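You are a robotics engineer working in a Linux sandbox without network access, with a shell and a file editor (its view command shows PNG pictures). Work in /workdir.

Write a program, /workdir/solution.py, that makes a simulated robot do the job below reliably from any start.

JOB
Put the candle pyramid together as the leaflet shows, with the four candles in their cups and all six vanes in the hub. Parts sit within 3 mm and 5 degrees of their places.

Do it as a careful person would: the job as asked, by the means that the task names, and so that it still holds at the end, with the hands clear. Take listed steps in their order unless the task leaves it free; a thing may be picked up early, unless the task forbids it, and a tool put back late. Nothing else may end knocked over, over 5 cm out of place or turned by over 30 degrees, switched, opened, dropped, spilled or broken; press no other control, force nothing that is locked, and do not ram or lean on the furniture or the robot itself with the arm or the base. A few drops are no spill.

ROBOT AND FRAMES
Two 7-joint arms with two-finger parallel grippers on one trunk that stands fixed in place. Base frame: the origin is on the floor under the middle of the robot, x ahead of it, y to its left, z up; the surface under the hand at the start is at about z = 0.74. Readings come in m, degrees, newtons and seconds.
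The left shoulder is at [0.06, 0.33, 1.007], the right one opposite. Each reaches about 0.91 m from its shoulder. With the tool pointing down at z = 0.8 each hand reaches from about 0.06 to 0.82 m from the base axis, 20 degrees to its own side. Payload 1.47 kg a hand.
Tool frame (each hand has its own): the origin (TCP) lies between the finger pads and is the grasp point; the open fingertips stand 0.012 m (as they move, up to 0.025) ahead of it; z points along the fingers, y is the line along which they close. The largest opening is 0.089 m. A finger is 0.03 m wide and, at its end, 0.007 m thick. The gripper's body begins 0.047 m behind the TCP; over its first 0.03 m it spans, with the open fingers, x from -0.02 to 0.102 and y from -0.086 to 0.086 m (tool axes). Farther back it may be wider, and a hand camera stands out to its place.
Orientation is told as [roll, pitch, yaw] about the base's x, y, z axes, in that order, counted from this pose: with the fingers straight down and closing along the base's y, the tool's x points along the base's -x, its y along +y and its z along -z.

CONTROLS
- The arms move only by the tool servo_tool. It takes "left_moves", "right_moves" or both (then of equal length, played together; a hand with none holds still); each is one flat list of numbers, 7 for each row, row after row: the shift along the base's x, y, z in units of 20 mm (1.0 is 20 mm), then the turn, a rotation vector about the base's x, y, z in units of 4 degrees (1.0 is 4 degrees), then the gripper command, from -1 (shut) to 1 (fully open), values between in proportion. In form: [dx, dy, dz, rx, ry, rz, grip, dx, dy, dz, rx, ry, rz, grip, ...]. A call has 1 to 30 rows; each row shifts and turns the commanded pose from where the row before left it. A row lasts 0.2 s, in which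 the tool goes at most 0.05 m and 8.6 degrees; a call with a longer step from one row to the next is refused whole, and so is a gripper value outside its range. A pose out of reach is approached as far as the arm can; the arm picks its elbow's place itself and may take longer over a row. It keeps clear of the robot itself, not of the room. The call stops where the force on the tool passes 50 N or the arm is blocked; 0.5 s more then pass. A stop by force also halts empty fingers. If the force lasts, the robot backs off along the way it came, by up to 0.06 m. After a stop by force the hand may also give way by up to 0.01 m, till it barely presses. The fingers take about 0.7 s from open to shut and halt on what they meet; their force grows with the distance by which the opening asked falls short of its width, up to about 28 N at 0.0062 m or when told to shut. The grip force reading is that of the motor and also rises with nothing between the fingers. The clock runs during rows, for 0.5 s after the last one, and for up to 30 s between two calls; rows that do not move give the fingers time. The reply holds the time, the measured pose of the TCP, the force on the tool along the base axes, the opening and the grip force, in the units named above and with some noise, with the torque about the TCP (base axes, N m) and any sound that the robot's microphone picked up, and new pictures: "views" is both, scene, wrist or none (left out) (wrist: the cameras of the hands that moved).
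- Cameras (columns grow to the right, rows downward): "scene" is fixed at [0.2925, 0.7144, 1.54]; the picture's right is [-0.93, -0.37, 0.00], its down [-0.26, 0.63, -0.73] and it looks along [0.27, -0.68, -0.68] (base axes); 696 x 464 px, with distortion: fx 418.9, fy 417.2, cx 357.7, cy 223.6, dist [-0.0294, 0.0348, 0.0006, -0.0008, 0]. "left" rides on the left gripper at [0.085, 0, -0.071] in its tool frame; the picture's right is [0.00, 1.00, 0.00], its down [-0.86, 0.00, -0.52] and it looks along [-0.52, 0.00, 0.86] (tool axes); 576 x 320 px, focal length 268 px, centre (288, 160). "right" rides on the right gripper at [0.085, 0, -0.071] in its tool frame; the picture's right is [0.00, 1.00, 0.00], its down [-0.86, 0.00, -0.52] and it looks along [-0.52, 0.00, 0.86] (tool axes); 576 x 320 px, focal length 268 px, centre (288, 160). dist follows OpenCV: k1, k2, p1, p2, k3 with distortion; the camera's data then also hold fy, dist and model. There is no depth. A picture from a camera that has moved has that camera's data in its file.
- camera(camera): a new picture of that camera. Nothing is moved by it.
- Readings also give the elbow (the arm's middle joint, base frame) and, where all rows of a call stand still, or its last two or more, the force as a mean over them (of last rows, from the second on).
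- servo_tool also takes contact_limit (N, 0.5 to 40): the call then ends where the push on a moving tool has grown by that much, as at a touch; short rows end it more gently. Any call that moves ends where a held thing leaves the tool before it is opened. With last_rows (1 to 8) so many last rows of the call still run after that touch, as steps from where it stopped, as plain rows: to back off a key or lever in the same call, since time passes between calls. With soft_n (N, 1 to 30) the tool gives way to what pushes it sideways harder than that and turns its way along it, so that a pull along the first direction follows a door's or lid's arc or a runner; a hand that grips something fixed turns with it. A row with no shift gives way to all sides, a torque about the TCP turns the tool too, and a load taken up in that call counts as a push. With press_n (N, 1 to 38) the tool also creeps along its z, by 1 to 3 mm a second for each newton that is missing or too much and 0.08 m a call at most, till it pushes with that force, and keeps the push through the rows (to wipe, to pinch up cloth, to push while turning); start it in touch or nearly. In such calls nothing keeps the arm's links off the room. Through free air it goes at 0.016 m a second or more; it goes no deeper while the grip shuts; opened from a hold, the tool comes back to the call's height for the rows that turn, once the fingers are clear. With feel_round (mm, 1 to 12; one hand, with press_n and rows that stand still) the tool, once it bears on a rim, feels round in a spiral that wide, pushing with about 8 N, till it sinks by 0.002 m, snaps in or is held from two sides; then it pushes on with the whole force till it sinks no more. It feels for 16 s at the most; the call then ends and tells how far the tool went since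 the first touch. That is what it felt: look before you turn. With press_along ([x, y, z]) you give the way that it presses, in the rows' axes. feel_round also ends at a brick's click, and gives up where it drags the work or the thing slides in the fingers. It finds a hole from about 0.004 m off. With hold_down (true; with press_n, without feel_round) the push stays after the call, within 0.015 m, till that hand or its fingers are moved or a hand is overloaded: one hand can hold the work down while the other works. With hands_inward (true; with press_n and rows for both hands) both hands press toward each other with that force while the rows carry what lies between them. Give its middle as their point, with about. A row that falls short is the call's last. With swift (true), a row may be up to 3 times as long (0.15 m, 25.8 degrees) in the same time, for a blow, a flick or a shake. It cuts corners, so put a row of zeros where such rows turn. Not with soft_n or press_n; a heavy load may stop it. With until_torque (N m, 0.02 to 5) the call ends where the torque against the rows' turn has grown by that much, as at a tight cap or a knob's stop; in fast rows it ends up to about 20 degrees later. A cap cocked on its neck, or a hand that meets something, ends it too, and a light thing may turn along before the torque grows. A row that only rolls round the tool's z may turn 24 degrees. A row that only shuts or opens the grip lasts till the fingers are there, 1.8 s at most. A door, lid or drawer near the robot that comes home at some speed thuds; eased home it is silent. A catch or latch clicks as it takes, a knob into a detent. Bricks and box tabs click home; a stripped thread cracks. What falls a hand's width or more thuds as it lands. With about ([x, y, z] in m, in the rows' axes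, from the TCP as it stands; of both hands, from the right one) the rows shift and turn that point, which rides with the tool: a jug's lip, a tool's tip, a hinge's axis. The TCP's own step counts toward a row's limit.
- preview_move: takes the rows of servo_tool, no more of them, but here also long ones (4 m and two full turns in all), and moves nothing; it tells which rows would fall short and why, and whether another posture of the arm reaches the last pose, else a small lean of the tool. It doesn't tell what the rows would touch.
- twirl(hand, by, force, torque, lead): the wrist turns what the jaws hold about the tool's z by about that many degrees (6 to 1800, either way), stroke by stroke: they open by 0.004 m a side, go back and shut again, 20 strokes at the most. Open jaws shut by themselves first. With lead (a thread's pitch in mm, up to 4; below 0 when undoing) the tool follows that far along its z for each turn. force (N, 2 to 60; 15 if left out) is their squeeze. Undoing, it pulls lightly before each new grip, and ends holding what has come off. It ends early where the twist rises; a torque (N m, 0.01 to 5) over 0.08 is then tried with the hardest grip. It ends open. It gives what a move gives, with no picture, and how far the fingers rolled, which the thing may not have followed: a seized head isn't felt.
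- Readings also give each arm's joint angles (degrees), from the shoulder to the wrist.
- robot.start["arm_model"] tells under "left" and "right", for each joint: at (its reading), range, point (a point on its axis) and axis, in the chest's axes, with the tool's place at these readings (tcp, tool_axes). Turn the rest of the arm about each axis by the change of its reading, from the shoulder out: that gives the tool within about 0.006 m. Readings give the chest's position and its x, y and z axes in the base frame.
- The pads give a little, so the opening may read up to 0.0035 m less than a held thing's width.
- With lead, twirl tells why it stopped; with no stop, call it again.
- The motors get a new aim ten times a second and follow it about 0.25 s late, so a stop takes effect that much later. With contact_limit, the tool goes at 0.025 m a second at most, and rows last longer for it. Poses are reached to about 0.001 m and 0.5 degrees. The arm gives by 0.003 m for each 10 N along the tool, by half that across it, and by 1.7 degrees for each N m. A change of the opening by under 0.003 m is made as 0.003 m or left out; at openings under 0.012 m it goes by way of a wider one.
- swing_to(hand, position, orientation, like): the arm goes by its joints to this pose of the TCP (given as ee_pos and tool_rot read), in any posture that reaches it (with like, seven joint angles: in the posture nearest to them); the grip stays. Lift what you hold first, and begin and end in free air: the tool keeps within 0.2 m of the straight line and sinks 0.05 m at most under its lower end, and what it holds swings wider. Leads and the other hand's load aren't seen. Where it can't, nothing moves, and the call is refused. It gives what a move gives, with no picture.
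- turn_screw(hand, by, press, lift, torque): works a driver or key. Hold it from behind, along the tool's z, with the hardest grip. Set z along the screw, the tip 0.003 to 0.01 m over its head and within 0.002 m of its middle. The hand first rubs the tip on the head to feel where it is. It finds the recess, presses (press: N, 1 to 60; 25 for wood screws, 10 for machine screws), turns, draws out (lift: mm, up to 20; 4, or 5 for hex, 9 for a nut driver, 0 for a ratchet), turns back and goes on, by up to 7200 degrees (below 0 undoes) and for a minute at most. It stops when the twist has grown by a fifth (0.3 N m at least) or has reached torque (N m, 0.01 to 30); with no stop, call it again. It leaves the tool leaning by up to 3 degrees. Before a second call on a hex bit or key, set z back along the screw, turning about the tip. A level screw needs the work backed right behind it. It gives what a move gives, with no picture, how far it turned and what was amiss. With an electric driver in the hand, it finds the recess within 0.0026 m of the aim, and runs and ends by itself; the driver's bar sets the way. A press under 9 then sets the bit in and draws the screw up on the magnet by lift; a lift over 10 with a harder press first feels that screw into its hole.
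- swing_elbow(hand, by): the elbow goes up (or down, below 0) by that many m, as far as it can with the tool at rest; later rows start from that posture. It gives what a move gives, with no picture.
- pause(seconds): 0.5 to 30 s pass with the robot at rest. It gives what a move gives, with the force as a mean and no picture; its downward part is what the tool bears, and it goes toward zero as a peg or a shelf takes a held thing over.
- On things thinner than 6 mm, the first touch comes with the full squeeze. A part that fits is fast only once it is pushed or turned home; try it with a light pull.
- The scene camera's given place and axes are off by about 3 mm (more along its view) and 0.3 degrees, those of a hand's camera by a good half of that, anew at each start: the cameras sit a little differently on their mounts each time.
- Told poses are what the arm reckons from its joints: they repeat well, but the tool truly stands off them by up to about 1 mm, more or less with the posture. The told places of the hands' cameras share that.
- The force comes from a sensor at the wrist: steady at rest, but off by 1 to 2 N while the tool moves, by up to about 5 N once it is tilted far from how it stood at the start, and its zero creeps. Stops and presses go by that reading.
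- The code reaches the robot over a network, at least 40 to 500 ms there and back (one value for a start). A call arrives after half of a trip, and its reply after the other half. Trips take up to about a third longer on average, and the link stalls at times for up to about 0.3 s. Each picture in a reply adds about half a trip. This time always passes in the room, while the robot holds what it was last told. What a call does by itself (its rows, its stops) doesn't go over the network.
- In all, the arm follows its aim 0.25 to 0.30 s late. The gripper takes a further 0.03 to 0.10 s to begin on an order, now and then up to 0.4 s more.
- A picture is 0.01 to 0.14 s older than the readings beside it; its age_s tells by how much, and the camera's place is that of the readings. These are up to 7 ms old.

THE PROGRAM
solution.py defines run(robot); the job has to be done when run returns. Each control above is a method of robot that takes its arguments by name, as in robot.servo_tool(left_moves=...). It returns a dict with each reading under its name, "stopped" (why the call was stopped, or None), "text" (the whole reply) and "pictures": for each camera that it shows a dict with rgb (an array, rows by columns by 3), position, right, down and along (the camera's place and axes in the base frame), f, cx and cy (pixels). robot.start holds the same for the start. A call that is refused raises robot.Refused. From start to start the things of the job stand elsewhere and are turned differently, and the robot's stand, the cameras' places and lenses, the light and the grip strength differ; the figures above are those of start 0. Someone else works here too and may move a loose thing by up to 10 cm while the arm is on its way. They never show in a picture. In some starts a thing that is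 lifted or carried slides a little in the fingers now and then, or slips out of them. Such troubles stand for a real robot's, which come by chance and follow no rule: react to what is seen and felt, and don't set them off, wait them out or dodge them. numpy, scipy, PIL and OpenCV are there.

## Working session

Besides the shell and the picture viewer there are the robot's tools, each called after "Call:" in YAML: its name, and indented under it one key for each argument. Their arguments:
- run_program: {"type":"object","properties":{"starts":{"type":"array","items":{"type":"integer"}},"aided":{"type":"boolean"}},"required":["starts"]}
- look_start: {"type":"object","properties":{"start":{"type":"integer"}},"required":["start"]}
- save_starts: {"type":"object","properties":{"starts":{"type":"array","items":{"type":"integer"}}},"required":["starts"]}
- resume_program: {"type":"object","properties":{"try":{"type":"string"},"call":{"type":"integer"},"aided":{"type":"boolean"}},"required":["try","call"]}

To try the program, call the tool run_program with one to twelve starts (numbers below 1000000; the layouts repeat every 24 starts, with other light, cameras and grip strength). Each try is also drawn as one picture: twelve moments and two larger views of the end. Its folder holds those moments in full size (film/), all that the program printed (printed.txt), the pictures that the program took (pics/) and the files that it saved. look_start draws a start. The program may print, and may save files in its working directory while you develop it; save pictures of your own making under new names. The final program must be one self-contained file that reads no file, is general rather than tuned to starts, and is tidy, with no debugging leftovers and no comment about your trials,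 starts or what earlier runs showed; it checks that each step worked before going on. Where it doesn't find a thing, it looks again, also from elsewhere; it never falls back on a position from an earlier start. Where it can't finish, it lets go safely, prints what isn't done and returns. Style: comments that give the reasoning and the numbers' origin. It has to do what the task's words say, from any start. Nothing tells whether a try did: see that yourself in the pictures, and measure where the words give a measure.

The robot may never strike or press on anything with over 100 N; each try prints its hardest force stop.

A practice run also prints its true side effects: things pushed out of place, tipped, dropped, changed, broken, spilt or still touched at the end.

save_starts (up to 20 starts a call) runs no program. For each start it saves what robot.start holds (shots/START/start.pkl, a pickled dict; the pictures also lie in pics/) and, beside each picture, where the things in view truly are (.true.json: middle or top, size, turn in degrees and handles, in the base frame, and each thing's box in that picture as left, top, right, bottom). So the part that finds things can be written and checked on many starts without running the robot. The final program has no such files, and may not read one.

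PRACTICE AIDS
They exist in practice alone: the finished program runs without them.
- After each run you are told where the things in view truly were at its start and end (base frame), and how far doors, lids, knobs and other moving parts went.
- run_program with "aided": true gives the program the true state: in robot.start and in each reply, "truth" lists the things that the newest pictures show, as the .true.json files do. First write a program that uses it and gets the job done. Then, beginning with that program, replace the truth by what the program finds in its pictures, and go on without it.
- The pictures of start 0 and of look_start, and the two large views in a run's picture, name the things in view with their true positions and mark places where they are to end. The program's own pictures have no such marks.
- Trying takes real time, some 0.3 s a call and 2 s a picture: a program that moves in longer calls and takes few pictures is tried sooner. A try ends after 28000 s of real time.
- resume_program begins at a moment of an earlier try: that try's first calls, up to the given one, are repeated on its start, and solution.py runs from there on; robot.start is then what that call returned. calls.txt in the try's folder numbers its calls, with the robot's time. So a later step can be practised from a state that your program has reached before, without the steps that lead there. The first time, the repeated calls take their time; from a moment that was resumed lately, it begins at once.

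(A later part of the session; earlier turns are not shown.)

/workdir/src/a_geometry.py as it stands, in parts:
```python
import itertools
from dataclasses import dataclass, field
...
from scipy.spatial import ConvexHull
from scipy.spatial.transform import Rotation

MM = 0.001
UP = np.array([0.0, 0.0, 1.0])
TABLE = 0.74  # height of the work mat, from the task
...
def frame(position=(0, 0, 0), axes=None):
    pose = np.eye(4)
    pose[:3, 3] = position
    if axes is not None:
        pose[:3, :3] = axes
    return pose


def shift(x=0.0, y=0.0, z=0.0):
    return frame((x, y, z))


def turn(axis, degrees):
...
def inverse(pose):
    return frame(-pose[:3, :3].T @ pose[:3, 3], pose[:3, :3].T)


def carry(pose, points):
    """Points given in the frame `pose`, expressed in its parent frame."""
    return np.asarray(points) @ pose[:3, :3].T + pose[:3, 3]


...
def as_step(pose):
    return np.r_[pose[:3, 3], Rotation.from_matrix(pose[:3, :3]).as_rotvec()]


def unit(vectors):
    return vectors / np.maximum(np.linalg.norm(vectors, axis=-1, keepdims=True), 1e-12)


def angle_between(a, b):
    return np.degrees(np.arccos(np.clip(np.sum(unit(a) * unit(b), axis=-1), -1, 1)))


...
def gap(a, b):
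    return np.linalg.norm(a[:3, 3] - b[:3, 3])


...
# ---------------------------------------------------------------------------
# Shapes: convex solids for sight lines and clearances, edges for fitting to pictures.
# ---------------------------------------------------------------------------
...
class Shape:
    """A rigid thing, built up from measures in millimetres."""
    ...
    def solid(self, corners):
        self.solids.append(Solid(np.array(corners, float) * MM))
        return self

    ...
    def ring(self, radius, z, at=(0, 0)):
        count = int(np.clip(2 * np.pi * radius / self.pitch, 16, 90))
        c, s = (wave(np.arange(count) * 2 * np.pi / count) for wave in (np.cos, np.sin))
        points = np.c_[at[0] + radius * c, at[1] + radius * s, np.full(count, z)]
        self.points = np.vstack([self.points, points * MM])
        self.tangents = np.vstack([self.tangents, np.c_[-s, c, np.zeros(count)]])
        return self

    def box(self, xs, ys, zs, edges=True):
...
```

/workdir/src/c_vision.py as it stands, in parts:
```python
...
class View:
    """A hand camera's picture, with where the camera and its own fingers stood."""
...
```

View /workdir/tmp/m1.png

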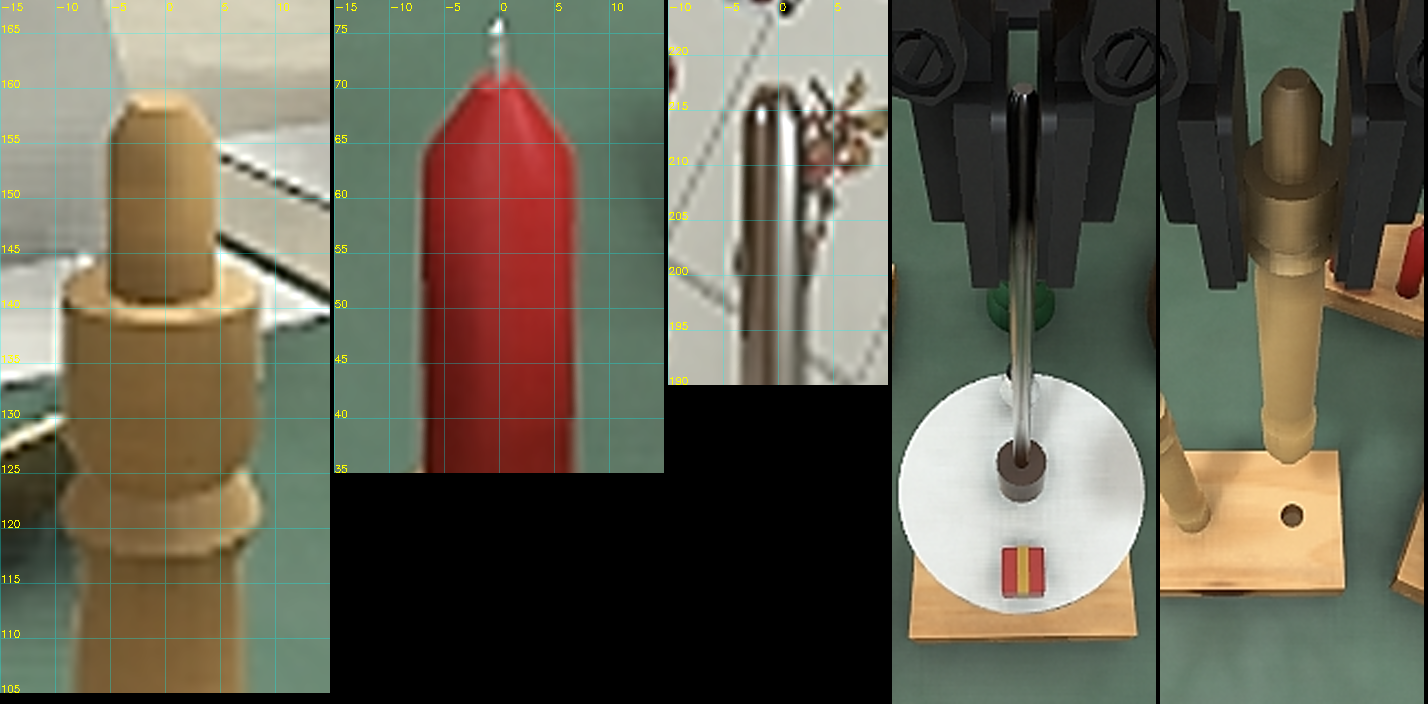

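```bash
cd /workdir
cat > src/b_parts.py <<'E'


# ---------------------------------------------------------------------------
# The kit. All measures (mm) were taken from close-up pictures of the parts.
# Each part's frame has z up along its axis and its origin at its foot.
# ---------------------------------------------------------------------------

SOCKETS = [(-78, 0), (78, 0)]
CUPS = [(-51.1, -65.35), (-51.1, 65.35), (51.1, -65.35), (51.1, 65.35)]
BASE_TOP, SOCKET_TOP, CUP_TOP, BEARING_TOP = 24, 41.3, 38, 47
SHAFT_LENGTH, DISC_TOP, COLLAR_TOP = 217, 30, 52
PILLAR_LENGTH, PILLAR_TENON = 159, 16
HUB_TOP, SLOT_RADIUS = 21.7, 31.2
VANE_TENON = 15
BLADE = shift(z=12) @ turn("x", 28.3)  # the blade's plane in the vane's frame
RACK_TOP, RACK_SLOTS = 20, [(-13, y) for y in (-130, -78, -26, 26, 78, 130)]


def base_shape():
    shape = Shape().turned([(105, 0), (105, 17), (101, BASE_TOP)], edges=False)
    shape.ring(101, BASE_TOP).ring(105, 17)
    shape.turned([(7.8, BASE_TOP), (7.8, BEARING_TOP)]).ring(7.8, BEARING_TOP).ring(4.5, BEARING_TOP)
    for at in SOCKETS:
        shape.turned([(12.75, BASE_TOP), (12.75, SOCKET_TOP)], at)
        shape.ring(12.75, SOCKET_TOP, at).ring(5.2, SOCKET_TOP, at).ring(12.75, BASE_TOP, at)
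    for at in CUPS:
        shape.turned([(9.3, BASE_TOP), (9.3, CUP_TOP)], at)
        shape.ring(9.3, CUP_TOP, at).ring(8.2, CUP_TOP, at).ring(15.65, 24.8, at)
    return shape


def turntable_shape():
    shape = Shape().turned([(1.5, 0), (3, 2), (3, 24)])
    shape.turned([(52, 24), (52, DISC_TOP)]).ring(52, 24).ring(52, DISC_TOP)
    shape.turned([(9, DISC_TOP), (9, COLLAR_TOP)]).ring(9, DISC_TOP).ring(9, COLLAR_TOP)
    shape.turned([(3, COLLAR_TOP), (3, SHAFT_LENGTH - 2), (1.5, SHAFT_LENGTH)])
    return shape.ring(1.5, SHAFT_LENGTH)


def tree_shape():
    shape = Shape(1.5).ring(3.7, 75)
    for profile in ([(24, 0), (24, 9.5), (16.5, 19.8)], [(20, 19.8), (20, 29), (13.5, 38.7)],
                    [(16, 38.7), (16, 47), (11, 56.6)], [(12, 56.6), (12, 65.5), (6.3, 75)]):
        shape.turned(profile).ring(*profile[0])
    return shape


def pillar_shape():
    shape = Shape(1.5).turned([(7, 41), (7.8, 62), (7.8, 97), (7, 118)])
    for end in (lambda z: z, lambda z: PILLAR_LENGTH - z):
        for profile in ([(2.8, 0), (4.9, 4), (4.9, PILLAR_TENON)], [(9, PILLAR_TENON), (9, 31), (7, 34)],
                        [(7, 34), (9, 37.5), (7, 41)]):
            shape.turned(sorted(((r, end(z)) for r, z in profile), key=lambda point: point[1]))
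        shape.ring(2.8, end(0)).ring(9, end(PILLAR_TENON)).ring(4.9, end(PILLAR_TENON)).ring(9, end(37.5))
    return shape


def bar_shape():
    shape = Shape().box((-94, 94), (-11.8, 11.8), (0, 14))
    for z in (0, 14):
        shape.ring(3.3, z).ring(5.3, z, SOCKETS[0]).ring(5.3, z, SOCKETS[1])
    return shape


def candle_shape():
    shape = Shape(1.2).turned([(5, 0), (7, 2), (7, 63), (2, 70)]).ring(7, 2)
    return shape.turned([(0.6, 70), (0.6, 75)], edges=False)


def hub_shape():
    shape = Shape(1.5).turned([(46, 0), (46, HUB_TOP)]).ring(46, 0).ring(46, HUB_TOP)
    shape.turned([(8, HUB_TOP), (9.8, 33), (9.8, 42), (5.2, 50)]).ring(8, HUB_TOP).ring(5.2, 50)
    slot = [(SLOT_RADIUS + x, y, HUB_TOP) for x, y in ((-6.1, -4.1), (6.1, -4.1), (6.1, 4.1), (-6.1, 4.1))]
    for angle in range(0, 360, 60):
        shape.line(carry(turn("z", angle), slot), closed=True)
    return shape


def vane_shape():
    """The origin is where the tenon leaves the block; x runs out along the blade."""
    shape = Shape(1.5).box((-7.9, 8.9), (-6, 6), (0, 18)).box((8.9, 30.3), (-2.6, 2.6), (10, 16))
    shape.box((-6, 6), (-4, 4), (2 - VANE_TENON, 0)).box((-4.5, 4.5), (-2.5, 2.5), (-VANE_TENON, -13), False)
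    half = [(20.2, 9.2), (94.2, 23.3), (100, 19.7), (104, 4.3)]
    outline = half + [(x, -y) for x, y in reversed(half)]
    faces = [carry(BLADE, [(x, y, z) for x, y in outline]) for z in (-1, 1)]
    return shape.solid(np.vstack(faces)).line(faces[0], closed=True).line(faces[1], closed=True)


def rack_shape():
    """The slotted strip; x is the way that the blades of the vanes in it point."""
    shape = Shape(3).box((-30, 17), (-158, 158), (0, RACK_TOP))
    for x, y in RACK_SLOTS:
        corners = [(x + dx, y + dy, RACK_TOP) for dx, dy in ((-6, -4), (6, -4), (6, 4), (-6, 4))]
        shape.line(corners, closed=True)
    return shape


LEAFLET_FACE = turn("y", 24)  # it leans back from its lower edge
LEAFLET_WIDTH, LEAFLET_HEIGHT = 380, 290


def leaflet_shape():
    """The leaflet with its stand; the origin is the middle of its lower edge, x points behind it."""
    face = carry(LEAFLET_FACE, [(0, y * LEAFLET_WIDTH / 2, z * LEAFLET_HEIGHT)
                                for y, z in ((-1, 0), (1, 0), (1, 1), (-1, 1))])
    return Shape(6).solid(np.vstack([face, face[2:] * (1, 1, 0)])).line(face, closed=True)


SHAPES = {"base": base_shape(), "turntable": turntable_shape(), "tree": tree_shape(),
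          "pillar": pillar_shape(), "bar": bar_shape(), "candle": candle_shape(), "hub": hub_shape(),
          "vane": vane_shape(), "rack": rack_shape(), "leaflet": leaflet_shape()}


@dataclass(eq=False)
class Part:
    kind: str
    pose: np.ndarray
    placed: bool = False

    @property
    def shape(self):
        return SHAPES[self.kind]

    @property
    def middle(self):
        corners = self.shape.corners
        return carry(self.pose, (corners.min(axis=0) + corners.max(axis=0)) / 2)


# ---------------------------------------------------------------------------
# The gripper, as measured in pictures from the other hand (tool axes, mm).
# ---------------------------------------------------------------------------

FULL_OPENING = 0.0888
CAMERA = frame((0.085, 0, -0.071), np.array([[0, -0.857, -0.515], [1, 0, 0], [0, -0.515, 0.857]]))


def fingertip(opening):
    """How far the tips stand ahead of the TCP: the fingers swing on links 60 mm long."""
    return 0.025 - 0.06 + np.sqrt(0.06 ** 2 - ((opening - 0.014) / 2) ** 2)


@functools.lru_cache(maxsize=None)
def finger_shadow(opening):
    """What the fingers and their links hide from the hand's own camera."""
    shape, half, tip = Shape(), opening / MM / 2 + 0.3, fingertip(opening) / MM
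    for side in (-1, 1):
        shape.box((-16, 16.5), (side * half, side * (half + 8)), (tip - 47, tip + 1), False)
        shape.box((-9, 9), (side * half, side * (half + 14.5)), (tip - 47, tip - 10), False)
        shape.box((-18, 19), (side * (half + 3), side * (half + 45)), (tip - 90, tip - 33), False)
    return shape


def finger_outline(opening):
    """The edges of the wide-open fingers that stand against the background."""
    shape, half, tip = Shape(1.0), opening / MM / 2, fingertip(opening) / MM
    for side in (-1, 1):
        shape.line([(15, side * (half + 7.57), tip - z) for z in (3, 13)])
        shape.line([(14, side * (half + y), tip - 0.4) for y in (3, 6.5)])
        shape.line([(x, side * (half + 0.42), tip - 0.7) for x in (-11, 11)])
        shape.line([(-15.4, side * (half + 0.42), tip - z) for z in (4, 26)])
    return shape


@functools.lru_cache(maxsize=None)
def hand_spheres(opening):
    """Spheres that fill the hand: rows of x, y, z, radius and the room to be kept round them."""
    half, tip = opening / MM / 2, fingertip(opening) / MM
    rows = []

    def add(xs, ys, zs, radius, room):
        rows.extend((x, y, z, radius, room) for x, y, z in itertools.product(xs, ys, zs))

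    def both(y):
        return -y, y

    add((-11.5, -4, 4, 11.5), both(half + 3.5), [tip - z for z in (3.5, 11, 20, 31, 42)], 3.5, 1)
    add((-4, 4), both(half + 9), (tip - 17, tip - 27), 4.5, 1)
    add((-7, 7), both(half + 12), [tip - 42], 10, 3)
    add([0], both(half + 27), [tip - 58], 11, 4)
    add([0], both(half + 38), [tip - 73], 11, 4)
    add((-11, 11), (-38, -13, 13, 38), [-59], 12, 4)
    add([0], (-24, 0, 24), (-76, -100), 27, 4)
    add([0], (-15, 15), [-128], 35, 5)
    add([0], [0], (-160, -195, -230), 40, 8)
    add([-45], (-8, 8), (-93, -111), 15, 6)  # the box on its back
    add([88], [0], [-82], 24, 6)  # the camera and its strut
    add([62], [0], [-105], 10, 6)
    add([45], [0], [-118], 10, 6)
    return np.array(rows) * MM
E
sed -i 's/^import itertools/import functools\nimport itertools/' src/a_geometry.py
cat > src/e_motion.py <<'E'


# ---------------------------------------------------------------------------
# The arms: what they can reach, what they would touch, and moving them.
# ---------------------------------------------------------------------------

# Link measures, read from robot.start["arm_model"].
UPPER_ARM, FOREARM, FOREARM_BEND = 0.2977, 0.3512, np.radians(12.75)
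WRIST_OFFSET, WRIST_TO_TCP = 0.076, 0.2468
# Near its end stop (175) the last joint makes the arm throw its elbow about.
ROLL_LIMIT = 155
TOOL_DOWN = turn("x", 180)  # fingers down, camera towards +x
READING_ZERO = np.diag([-1.0, 1.0, -1.0])  # the tool's axes where its angles read zero


class Trouble(Exception):
    """A step didn't work out; the caller tries it another way or gives up."""


@dataclass
class Posture:
    strain: np.ndarray  # 0 for an easy posture, over 1 where it can't be reached
    roll: np.ndarray  # angle of the last joint
    elbow: np.ndarray
    wrist: np.ndarray


class Arm:
    def __init__(self, name, start):
        self.name = name
        self.side = 1 if name == "left" else -1
        chest = frame(start["chest position"], np.array(start["chest axes"]).T)
        self.shoulder = carry(chest, start["arm_model"][name]["point"][0])
        self.mount = np.eye(4)  # from the camera's told pose to its true one
        self.grip_command = 1.0
        self.held = None  # the part in the fingers ...
        self.hold = None  # ... and its pose in the tool's frame
        self.read(start)
        # It waits beside the mat, where the other arm never needs to go.
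        self.rest = frame(self.shoulder + (0.25, 0.2 * self.side, 0.09)) @ turn("z", 40 * self.side) @ TOOL_DOWN

    def read(self, reply):
        angles = reply[f"{self.name}_tool_rot"]
        self.tool = frame(reply[f"{self.name}_ee_pos"],
                          Rotation.from_euler("xyz", angles, degrees=True).as_matrix() @ READING_ZERO)
        self.opening = reply[f"{self.name}_gripper_width"]
        self.force = np.array(reply[f"{self.name}_wrist_force"])
        self.joints = reply[f"{self.name}_joint angles"]
        self.elbow = np.array(reply[f"{self.name}_elbow"])
        if self.held:
            self.held.pose = self.tool @ self.hold

    def posture(self, tools):
        """The elbow-up posture for each of an array of tool poses."""
        def across(v, axis):
            return unit(v - np.sum(v * axis, axis=-1, keepdims=True) * axis)

        tool_x, tool_z = tools[:, :3, 0], tools[:, :3, 2]
        flange = tools[:, :3, 3] - WRIST_TO_TCP * tool_z
        offset = across(flange - self.shoulder, tool_z)
        # The wrist's sideways offset lies in the plane of forearm and tool, so iterate.
        for _ in range(12):
            wrist = flange - WRIST_OFFSET * offset
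            span = np.linalg.norm(wrist - self.shoulder, axis=1, keepdims=True)
            line = (wrist - self.shoulder) / span
            along = np.clip((UPPER_ARM ** 2 - FOREARM ** 2 + span ** 2) / (2 * span), -UPPER_ARM, UPPER_ARM)
            above = across(UP, line)
            elbow = self.shoulder + along * line + np.sqrt(UPPER_ARM ** 2 - along ** 2) * above
            link = unit(wrist - elbow)
            axis = np.cos(FOREARM_BEND) * link + np.sin(FOREARM_BEND) * np.cross(np.cross(above, line), link)
            previous, offset = offset, unit(offset + across(axis, tool_z))
        roll = np.degrees(np.arctan2(np.sum(np.cross(offset, tool_x) * tool_z, axis=1),
                                     np.sum(offset * tool_x, axis=1)))
        bend = angle_between(axis, tool_z)
        out = np.hypot(*(wrist - self.shoulder)[:, :2].T)
        strain = np.max([(span[:, 0] - 0.56) / (UPPER_ARM + FOREARM - 0.006 - 0.56),  # stretched out
                         (0.22 - out) / 0.08,  # folded over the shoulder
                         (np.abs(roll) - 110) / (ROLL_LIMIT - 110),
                         (35 - bend) / 20, (bend - 120) / 30,  # the wrist straight or doubled up
                         (offset[:, 2] * -1 - 0.5) / 0.3,  # the wrist flipped over
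                         angle_between(previous, offset) / 1.0,
                         np.zeros(len(tools))], axis=0)
        return Posture(strain, roll, elbow, wrist)

    def spheres(self, tools, opening, posture):
        """Centres of the spheres that fill hand and arm for each pose, their radii and room."""
        hand = hand_spheres(round(opening, 3))
        centres = np.einsum("nij,kj->nki", tools[:, :3, :3], hand[:, :3]) + tools[:, None, :3, 3]
        flange = tools[:, :3, 3] - WRIST_TO_TCP * tools[:, :3, 2]
        links = [flange] + [posture.wrist + share * (posture.elbow - posture.wrist) for share in np.linspace(0, 1, 6)]
        links += [(posture.elbow + self.shoulder) / 2]
        radii = [0.048, 0.07] + [0.06] * 6
        return (np.concatenate([centres, np.stack(links, axis=1)], axis=1),
                np.r_[hand[:, 3], radii], np.r_[hand[:, 4], [0.015] * len(links)])


@functools.lru_cache(maxsize=None)
def part_spheres(kind):
    """Small spheres over a part's surface, for checking where it is carried."""
    shape = SHAPES[kind]
    points = np.vstack([shape.corners, shape.points, shape.walls[:, :3]])
    return points[np.unique(np.round(points / 0.014), axis=0, return_index=True)[1]]


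def glide(start, end, extra_turns=0, step=0.012, degrees=3.0):
    """Poses on the straight way from start to end. The turn is split into one about the
    vertical and a tip, so that what is upright at both ends stays upright."""
    x, y, z, w = Rotation.from_matrix(end[:3, :3] @ start[:3, :3].T).as_quat(canonical=True)
    about_vertical = np.degrees(2 * np.arctan2(z, w))
    tip = as_step(turn("z", -about_vertical) @ frame(axes=end[:3, :3] @ start[:3, :3].T))[3:]
    about_vertical += 360 * extra_turns
    count = int(max(gap(start, end) / step, np.hypot(about_vertical, np.degrees(np.linalg.norm(tip))) / degrees)) + 1
    shares = np.arange(1, count + 1)[:, None] / count
    poses = np.tile(np.eye(4), (count, 1, 1))
    poses[:, :3, 3] = start[:3, 3] + shares * (end[:3, 3] - start[:3, 3])
    turns = Rotation.from_rotvec(shares * UP * about_vertical, degrees=True) * Rotation.from_rotvec(shares * tip)
    poses[:, :3, :3] = turns.as_matrix() @ start[:3, :3]
    return poses


class Rig:
    """The robot, and the things it knows of."""

    def __init__(self, robot):
        self.robot = robot
        self.arms = [Arm(name, robot.start) for name in ("right", "left")]
        self.parts = []

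    def other(self, arm):
        return self.arms[1 - self.arms.index(arm)]

    def all_of(self, kind, placed=None):
        return [part for part in self.parts if part.kind == kind and placed in (None, part.placed)]

    def one(self, kind):
        return self.all_of(kind)[0]

    def blockers(self, *apart_from):
        return [(part.shape, part.pose) for part in self.parts if part not in apart_from]

    # --- What a pose would cost -------------------------------------------

    def room(self, arm, tools, opening, ignore=(), load=None, other_tool=None, posture=None):
        """The least spare room (m) of hand and arm at each pose; below zero is too close.

        `load` is a carried part with its pose in the tool. The other arm is taken
        where it stands, or at `other_tool` (a pose and an opening).
        """
        centres, radii, keep = arm.spheres(tools, opening, posture or arm.posture(tools))
        # Only the fingers go lower than the wooden holders, which are under 30 mm high.
        floor = TABLE + np.where(radii > 0.011, 0.028, 0.0)
        if load:
            points = carry(load[1], part_spheres(load[0].kind))
            carried = np.einsum("nij,kj->nki", tools[:, :3, :3], points) + tools[:, None, :3, 3]
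            centres = np.concatenate([centres, carried], axis=1)
            radii, keep = np.r_[radii, np.full(len(points), 0.004)], np.r_[keep, np.full(len(points), 0.002)]
            floor = np.r_[floor, np.full(len(points), TABLE)]
            ignore = (*ignore, load[0])
        need = radii + keep
        spare = np.minimum((centres[..., 2] - floor - need).min(axis=1), 0.03)
        flat, within = centres.reshape(-1, 3), np.tile(need + 0.03, len(tools))
        for part in self.parts:
            if part not in ignore:
                distance = part.shape.distance(carry(inverse(part.pose), flat), within)
                spare = np.minimum(spare, (distance.reshape(len(tools), -1) - need).min(axis=1))
        other = self.other(arm)
        other_pose, other_opening = other_tool or (other.tool, other.opening)
        theirs, their_radii, their_keep = other.spheres(other_pose[None], other_opening, other.posture(other_pose[None]))
        apart = cdist(flat, theirs[0]) - (their_radii + their_keep)
        return np.minimum(spare, (apart.min(axis=1).reshape(len(tools), -1) - need).min(axis=1))

    def cost(self, arm, tools, opening, **surroundings):
        """A price for each pose: infinite where it is out of reach or too close to something."""
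        posture = arm.posture(tools)
        price = np.full(len(tools), np.inf)
        fit = posture.strain < 1
        if fit.any():
            spare = self.room(arm, tools[fit], opening, **surroundings)
            price[fit] = np.where(spare > 0, 2 * posture.strain[fit] ** 2 + 2 * np.exp(-np.abs(spare) / 0.005), np.inf)
        return price

    def route(self, arm, start, goal, opening, **surroundings):
        """Poses that lead from start to goal through free air, or None."""
        ends = np.array([start, goal])
        posture = arm.posture(ends)
        # Near its ends a way may be as tight or as stretched as they are themselves.
        strain_allowed = max(1.0, posture.strain.max() + 0.03)
        end_room = np.minimum(self.room(arm, ends, opening, **surroundings), 0.012) - 0.002

        def passable(poses):
            along = arm.posture(poses)
            if along.strain.max() > strain_allowed or np.abs(np.diff(along.roll)).max(initial=0) > 40:
                return False
            from_ends = np.linalg.norm(poses[:, None, :3, 3] - ends[:, :3, 3], axis=2)
            wanted = np.minimum((end_room + 0.15 * np.maximum(from_ends - 0.02, 0)).min(axis=1), 0.02)
            return bool(np.all(self.room(arm, poses, opening, posture=along, **surroundings) >= wanted))

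        def exits(pose):
            """Poses that are reached from this one by a short straight move, up or back to the shoulder."""
            inward = unit((arm.shoulder - pose[:3, 3]) * (1, 1, 0))
            found = [(0.0, pose, [])]
            for back, rise, pull in itertools.product((0, 0.06), (0, 0.05, 0.11, 0.18, 0.26, 0.34), (0, 0.09, 0.2)):
                stops = [pose, pose @ shift(z=-back)]
                stops.append(frame(UP * rise / 2) @ stops[-1])
                stops.append(frame(UP * rise / 2 + inward * pull) @ stops[-1])
                way = np.concatenate([glide(a, b) for a, b in zip(stops, stops[1:])])
                if back + rise + pull and stops[-1][2, 3] < 1.32 and passable(way):
                    found.append((back + rise + pull, stops[-1], [pose, *way]))
            return found

        def crossing(a, b):
            for extra_turns in (0, 1, -1):
                way = glide(a, b, extra_turns)
                if passable(np.concatenate([[a], way])):
                    return list(way)
            return None

        direct = crossing(start, goal)
        if direct:
            return direct
        pairs = sorted(itertools.product(exits(start), exits(goal)),
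                       key=lambda pair: pair[0][0] + pair[1][0] + gap(pair[0][1], pair[1][1]))
        for (_, a, out), (_, b, back_in) in pairs[1:40] + pairs[40::5]:
            way = crossing(a, b)
            if way:
                return out + way + back_in[::-1]
        # Failing that, go by an easy pose in front of the shoulder.
        for x, y, z in ((0.38, 0, 0.15), (0.36, -0.15, 0.22), (0.32, 0.15, 0.2)):
            via = frame(arm.shoulder + (x, y * arm.side, z)) @ TOOL_DOWN
            halves = []
            for pose in (start, goal):
                ways = ((out, crossing(a, via)) for _, a, out in sorted(exits(pose), key=lambda found: found[0]))
                halves.append(next(([pose] + out + way for out, way in ways if way), None))
            if all(halves):
                return halves[0] + halves[1][::-1]
        return None

    # --- Commands -----------------------------------------------------------

    def note(self, reply):
        for arm in self.arms:
            arm.read(reply)
        return reply

    def send(self, arm, poses, **options):
        """Run through these poses, one row each. Returns why the robot stopped, if it did."""
        for first in range(0, len(poses), 30):
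            rows, previous = [], arm.tool
            for pose in poses[first:first + 30]:
                turned = Rotation.from_matrix(pose[:3, :3] @ previous[:3, :3].T).as_rotvec(degrees=True)
                rows += [*(pose[:3, 3] - previous[:3, 3]) / 0.02, *turned / 4, arm.grip_command]
                previous = pose
            reply = self.note(self.robot.servo_tool(**{f"{arm.name}_moves": [float(x) for x in rows]}, **options))
            if reply["stopped"]:
                return reply["stopped"]
        return None

    def follow(self, arm, poses, speed=0.036):
        """Move along closely spaced poses at up to `speed` (m a row), easing in and out."""
        poses = np.array([arm.tool, *poses])
        turns = Rotation.from_matrix(poses[:, :3, :3])
        steps = np.maximum(np.linalg.norm(np.diff(poses[:, :3, 3], axis=0), axis=1) / speed,
                           np.degrees((turns[1:] * turns[:-1].inv()).magnitude()) / 7)
        progress = np.r_[0, np.cumsum(steps + 1e-6)]
        count = int(np.ceil(progress[-1])) + 2
        pace = np.minimum(np.minimum(np.arange(count) + 1, count - np.arange(count) - 0.5) / 2.2, 1)
        marks = np.minimum(np.cumsum(pace) / pace.sum(), 1) * progress[-1]
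        rows = [frame([np.interp(mark, progress, poses[:, k, 3]) for k in range(3)], axes)
                for mark, axes in zip(marks, Slerp(progress, turns)(marks).as_matrix())]
        stopped = self.send(arm, rows + [poses[-1]])
        if stopped or gap(arm.tool, poses[-1]) > 0.006:
            raise Trouble(f"the {arm.name} arm didn't get where it was sent ({stopped or 'it fell short'})")

    def straight(self, arm, goal, speed=0.012):
        self.follow(arm, glide(arm.tool, goal), speed)

    def feel(self, arm, goal, limit=4.0, step=0.001):
        """Creep straight to the goal, but stop at a touch. The stop comes a row late, and
        each millimetre adds about 3 N, hence the short rows. Tells whether it touched."""
        return bool(self.send(arm, glide(arm.tool, goal, step=step, degrees=1), contact_limit=limit))

    def travel(self, arm, goal, **surroundings):
        load = (arm.held, arm.hold) if arm.held else None
        way = self.route(arm, arm.tool, goal, arm.opening, load=load, **surroundings)
        if way is None:
            raise Trouble(f"no free way for the {arm.name} arm")
        self.follow(arm, way, 0.028 if load else 0.04)

    def park(self, arm):
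        if gap(arm.tool, arm.rest) > 0.02:
            self.travel(arm, arm.rest)

    def set_opening(self, arm, opening):
        arm.grip_command = float(np.clip(2 * opening / FULL_OPENING - 1, -1, 1))
        self.send(arm, [arm.tool] * 3)

    def unwind(self):
        """The arms may start with the last joint near its stop: swing each to an easy posture."""
        for arm in self.arms:
            # A swing may sink by 0.05 m, and the leaflet reaches to 0.27 m over the mat.
            self.straight(arm, shift(z=max(0, TABLE + 0.38 - arm.tool[2, 3])) @ arm.tool, 0.03)
        for arm in sorted(self.arms, key=lambda arm: -arm.side * arm.tool[1, 3]):
            goal = shift(z=0.04) @ arm.rest
            angles = Rotation.from_matrix(goal[:3, :3] @ READING_ZERO).as_euler("xyz", degrees=True)
            self.note(self.robot.swing_to(hand=arm.name, position=goal[:3, 3].tolist(), orientation=angles.tolist(),
                                          like=[-40, -35, 0, 125, 0, 90, 0]))

    def snap(self, arm):
        picture = self.robot.camera(camera=arm.name)["pictures"][arm.name]
        return View(picture, arm.mount, arm.tool, arm.opening)
E
sed -i 's/^from scipy.spatial.transform import Rotation/from scipy.spatial.distance import cdist\nfrom scipy.spatial.transform import Rotation, Slerp/' src/a_geometry.py
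cat > build.py <<'E'
import sys,glob,re
final='--final' in sys.argv
extra=[a for a in sys.argv[1:] if not a.startswith('--')]
s=''.join(open(f).read() for f in sorted(glob.glob('/workdir/src/*.py')))
if final: s=''.join(l for l in s.splitlines(True) if not l.rstrip().endswith('#D'))
else: s+='\n\n'+open('/workdir/dev/hooks.py').read()
for f in extra: s+='\n\n'+open(f).read()
open('/workdir/solution.py','w').write(s)
open('/workdir/tmp/sol.py','w').write(s)
E
mkdir -p dev; cat > dev/hooks.py <<'E'
import pickle as _pk, time as _time
_LOG=None
def dbg(*a):
    global _LOG
    if _LOG is None: _LOG=open('log.txt','w')
    print(*a,file=_LOG,flush=True)
U6=np.array([1e3,1e3,1e3,57.2958,57.2958,57.2958])
def fmt(pose): return str((as_step(pose)*U6).round(1).tolist())
E
cat > tmp/t_kin.py <<'E'
import sys;sys.path.insert(0,'/workdir/tmp')
from sol import *
import pickle
L=pickle.load(open('runs/007_start0/log.pkl','rb'))+pickle.load(open('runs/008_start3/log.pkl','rb'))
st=pickle.load(open('shots/0/start.pkl','rb'))
for h in ('left','right'):
    a=Arm(h,st);E=[]
    for l in L:
        a.read(l[2]);p=a.posture(a.tool[None]);E.append([p.roll[0]*-a.side-a.joints[6],*(p.elbow[0]-a.elbow)*1e3,p.strain[0],a.joints[5],a.joints[6]])
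    E=np.unique(np.round(E,1),axis=0);print(h,a.shoulder);np.set_printoptions(suppress=True,linewidth=150);print(E[np.argsort(-abs(E[:,0]))][[0,1,2,3,10,20]]);print(np.median(abs(E),0))
m=st['arm_model']['left'];P=np.array(m['point']);print(np.linalg.norm(P[3]-P[0]),np.linalg.norm(P[5]-P[3]))
E
python3 build.py && python3 tmp/t_kin.py
```

```text
left [0.060066 0.330088 1.007   ]
[[ -22.2   52.1 -123.8   20.9    0.    96.   -12.7]
 [ -22.2   52.1 -123.7   20.9    0.    96.   -12.7]
 [ -22.1   52.2 -123.5   21.     0.    96.   -12.7]
 [ -22.1   52.3 -123.5   21.     0.    96.   -12.7]
 [  -8.4  -16.   -36.9    3.2    0.    49.9   32.3]
 [  -3.2   -2.3  -13.8    0.9    0.    44.5   14.7]]
[ 3.2  2.3 12.9  0.9  0.  56.5 28.4]
right [ 0.059934 -0.329912  1.007   ]
[[-10.4  31.1  55.1   4.2   0.   92.6 -25.1]
 [-10.3  30.8  55.2   4.1   0.   92.6 -25.1]
 [-10.3  30.9  55.1   4.5   0.   92.6 -25.1]
 [-10.3  31.   54.9   4.3   0.   92.6 -25.1]
 [ -7.1  13.9  41.5   2.2   0.   87.6  14.8]
 [ -1.9  -3.   10.    0.3   0.   59.3 -45.3]]
[ 2.2   5.95 11.    0.7   0.   60.6  25.9 ]
0.29763974868958615 0.3511482165695848
```

```bash
cd /workdir && ls && cat build.py && cat dev/hooks.py && cat src/a_geometry.py
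```

```text
build.py
dev
pics
runs
shots
solution.py
src
start0
tmp
import sys,glob,re
final='--final' in sys.argv
extra=[a for a in sys.argv[1:] if not a.startswith('--')]
s=''.join(open(f).read() for f in sorted(glob.glob('/workdir/src/*.py')))
if final: s=''.join(l for l in s.splitlines(True) if not l.rstrip().endswith('#D'))
else: s+='\n\n'+open('/workdir/dev/hooks.py').read()
for f in extra: s+='\n\n'+open(f).read()
open('/workdir/solution.py','w').write(s)
open('/workdir/tmp/sol.py','w').write(s)
import pickle as _pk, time as _time
_LOG=None
def dbg(*a):
    global _LOG
    if _LOG is None: _LOG=open('log.txt','w')
    print(*a,file=_LOG,flush=True)
U6=np.array([1e3,1e3,1e3,57.2958,57.2958,57.2958])
def fmt(pose): return str((as_step(pose)*U6).round(1).tolist())
import functools
import itertools
from dataclasses import dataclass, field

import cv2
import numpy as np
from scipy import ndimage
from scipy.spatial import ConvexHull
from scipy.spatial.distance import cdist
from scipy.spatial.transform import Rotation, Slerp

MM = 0.001
UP = np.array([0.0, 0.0, 1.0])
TABLE = 0.74  # height of the work mat, from the task


# ---------------------------------------------------------------------------
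# Poses are 4 x 4 matrices in metres; angles are in degrees unless said otherwise.
# ---------------------------------------------------------------------------

def frame(position=(0, 0, 0), axes=None):
    pose = np.eye(4)
    pose[:3, 3] = position
    if axes is not None:
        pose[:3, :3] = axes
    return pose


def shift(x=0.0, y=0.0, z=0.0):
    return frame((x, y, z))


def turn(axis, degrees):
    i, j = {"x": (1, 2), "y": (2, 0), "z": (0, 1)}[axis]
    pose = np.eye(4)
    pose[i, i] = pose[j, j] = np.cos(np.radians(degrees))
    pose[j, i] = np.sin(np.radians(degrees))
    pose[i, j] = -pose[j, i]
    return pose


def inverse(pose):
    return frame(-pose[:3, :3].T @ pose[:3, 3], pose[:3, :3].T)


def carry(pose, points):
    """Points given in the frame `pose`, expressed in its parent frame."""
    return np.asarray(points) @ pose[:3, :3].T + pose[:3, 3]


def nudge(step):
    """The small motion for a six-vector: a shift and a rotation vector in radians."""
    return frame(step[:3], Rotation.from_rotvec(step[3:]).as_matrix())


def as_step(pose):
    return np.r_[pose[:3, 3], Rotation.from_matrix(pose[:3, :3]).as_rotvec()]


def unit(vectors):
    return vectors / np.maximum(np.linalg.norm(vectors, axis=-1, keepdims=True), 1e-12)


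def angle_between(a, b):
    return np.degrees(np.arccos(np.clip(np.sum(unit(a) * unit(b), axis=-1), -1, 1)))


def heading(pose):
    return np.degrees(np.arctan2(pose[1, 0], pose[0, 0]))


def tilt(pose):
    return angle_between(pose[:3, 2], UP)


def gap(a, b):
    return np.linalg.norm(a[:3, 3] - b[:3, 3])


def aligning(a, b):
    """The shortest turn that takes direction a to direction b."""
    axis = unit(np.cross(a, b))
    return frame(axes=Rotation.from_rotvec(axis * np.radians(angle_between(a, b))).as_matrix())


def spread(shifts, turns):
    """Standard deviations of a pose in its own axes, from millimetres and degrees."""
    return np.r_[np.broadcast_to(shifts, 3) * MM, np.radians(np.broadcast_to(turns, 3))] + 1e-7


# ---------------------------------------------------------------------------
# Shapes: convex solids for sight lines and clearances, edges for fitting to pictures.
# ---------------------------------------------------------------------------

BEVELS = unit(np.array([d for d in itertools.product((-1, 0, 1), repeat=3) if any(d)], float))


class Solid:
    """A convex body. The largest height over its planes is close to the distance from it."""

    def __init__(self, corners):
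        hull = ConvexHull(corners)
        self.corners = corners[hull.vertices]
        # Bevel planes keep that height near the true distance beside edges and corners.
        normals = np.vstack([hull.equations[:, :3], BEVELS])
        self.normals = normals[np.unique(normals.round(3) + 0.0, axis=0, return_index=True)[1]]
        self.offsets = (self.corners @ self.normals.T).max(axis=0)
        self.low, self.high = corners.min(axis=0), corners.max(axis=0)

    def distance(self, points):
        return (points @ self.normals.T - self.offsets).max(axis=1)

    def blocks(self, points, eye):
        """Which sight lines from the points to the eye pass through the body."""
        inside_by = 0.12 * MM  # an edge on the surface must not be hidden by its own body
        start = points @ self.normals.T - self.offsets + inside_by
        slope = (eye @ self.normals.T - self.offsets + inside_by) - start
        crossing = -start / np.where(np.abs(slope) < 1e-12, 1e-12, slope)
        enters = np.where(slope < -1e-12, crossing, 0.0).max(axis=1)
        leaves = np.where(slope < -1e-12, 1.0, crossing).min(axis=1)
        return enters < leaves


class Shape:
    """A rigid thing, built up from measures in millimetres."""

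    def __init__(self, pitch=2.0):
        self.pitch = pitch  # spacing of the sample points along the edges
        self.solids = []
        self.points, self.tangents = np.zeros((0, 3)), np.zeros((0, 3))
        self.walls = np.zeros((0, 5))  # samples of turned surfaces: x, y, z, radius, slope

    def solid(self, corners):
        self.solids.append(Solid(np.array(corners, float) * MM))
        return self

    def line(self, corners, closed=False):
        corners = np.array(corners, float)
        for a, b in zip(corners, np.roll(corners, -1, axis=0)[:None if closed else -1]):
            count = max(1, round(np.linalg.norm(b - a) / self.pitch - 0.26))
            along = (np.arange(count)[:, None] + 1) / (count + 1)
            self.points = np.vstack([self.points, (a + along * (b - a)) * MM])
            self.tangents = np.vstack([self.tangents, np.tile(unit(b - a), (count, 1))])
        return self

    def ring(self, radius, z, at=(0, 0)):
        count = int(np.clip(2 * np.pi * radius / self.pitch, 16, 90))
        c, s = (wave(np.arange(count) * 2 * np.pi / count) for wave in (np.cos, np.sin))
        points = np.c_[at[0] + radius * c, at[1] + radius * s, np.full(count, z)]
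        self.points = np.vstack([self.points, points * MM])
        self.tangents = np.vstack([self.tangents, np.c_[-s, c, np.zeros(count)]])
        return self

    def box(self, xs, ys, zs, edges=True):
        self.solid(list(itertools.product(xs, ys, zs)))
        if edges:
            plan = [(xs[0], ys[0]), (xs[1], ys[0]), (xs[1], ys[1]), (xs[0], ys[1])]
            for z in zs:
                self.line([(x, y, z) for x, y in plan], closed=True)
            for x, y in plan:
                self.line([(x, y, z) for z in zs])
        return self

    def turned(self, profile, at=(0, 0), edges=True):
        """A convex body of revolution; the profile lists (radius, z) from the bottom up."""
        angles = np.radians(np.arange(0, 360, 15 if max(profile)[0] > 20 else 30))
        self.solid([(at[0] + r * np.cos(a), at[1] + r * np.sin(a), z)
                    for r, z in profile for a in angles])
        for (r0, z0), (r1, z1) in zip(profile, profile[1:] if edges else []):
            count = max(1, round((z1 - z0) / self.pitch - 0.26))
            along = (np.arange(count) + 1) / (count + 1)
            wall = np.c_[np.tile(at, (count, 1)), z0 + along * (z1 - z0), r0 + along * (r1 - r0)]
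            self.walls = np.vstack([self.walls, np.c_[wall * MM, np.full(count, (r1 - r0) / (z1 - z0))]])
        return self

    @property
    def corners(self):
        return np.vstack([solid.corners for solid in self.solids])

    def contour(self, eye):
        """Edge points and their directions, with the outlines of turned surfaces as seen from the eye."""
        x, y, z, radius, slope = self.walls.T
        cosine = (radius + slope * (eye[2] - z)) / np.maximum(np.hypot(eye[0] - x, eye[1] - y), 1e-9)
        has_outline = np.abs(cosine) < 1
        points, tangents = [self.points], [self.tangents]
        for side in (-1, 1):
            angle = np.arctan2(eye[1] - y, eye[0] - x) + side * np.arccos(np.clip(cosine, -1, 1))
            c, s = np.cos(angle), np.sin(angle)
            points.append(np.c_[x + radius * c, y + radius * s, z][has_outline])
            tangents.append(unit(np.c_[slope * c, slope * s, np.ones(len(c))])[has_outline])
        return np.vstack(points), np.vstack(tangents)

    def hides(self, points, eye):
        hidden = np.zeros(len(points), bool)
        sight = unit(points - eye)
        for solid in self.solids:
            middle = (solid.low + solid.high) / 2 - eye
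            off_line = middle @ middle - (sight @ middle) ** 2
            near = ~hidden & (off_line < np.sum((solid.high - solid.low) ** 2) / 4)
            if near.any():
                hidden[near] = solid.blocks(points[near], eye)
        return hidden

    def distance(self, points, within):
        """Distance of each point from the shape, exact only up to `within` (one value per point)."""
        result = np.full(len(points), np.inf)
        corners = self.corners
        beyond = np.maximum(corners.min(axis=0) - points, points - corners.max(axis=0)).max(axis=1)
        close = np.flatnonzero(beyond < within)
        points, within = points[close], within[close]
        for solid in self.solids if len(close) else []:
            near = np.maximum(solid.low - points, points - solid.high).max(axis=1) < within
            if near.any():
                result[close[near]] = np.minimum(result[close[near]], solid.distance(points[near]))
        return result
```

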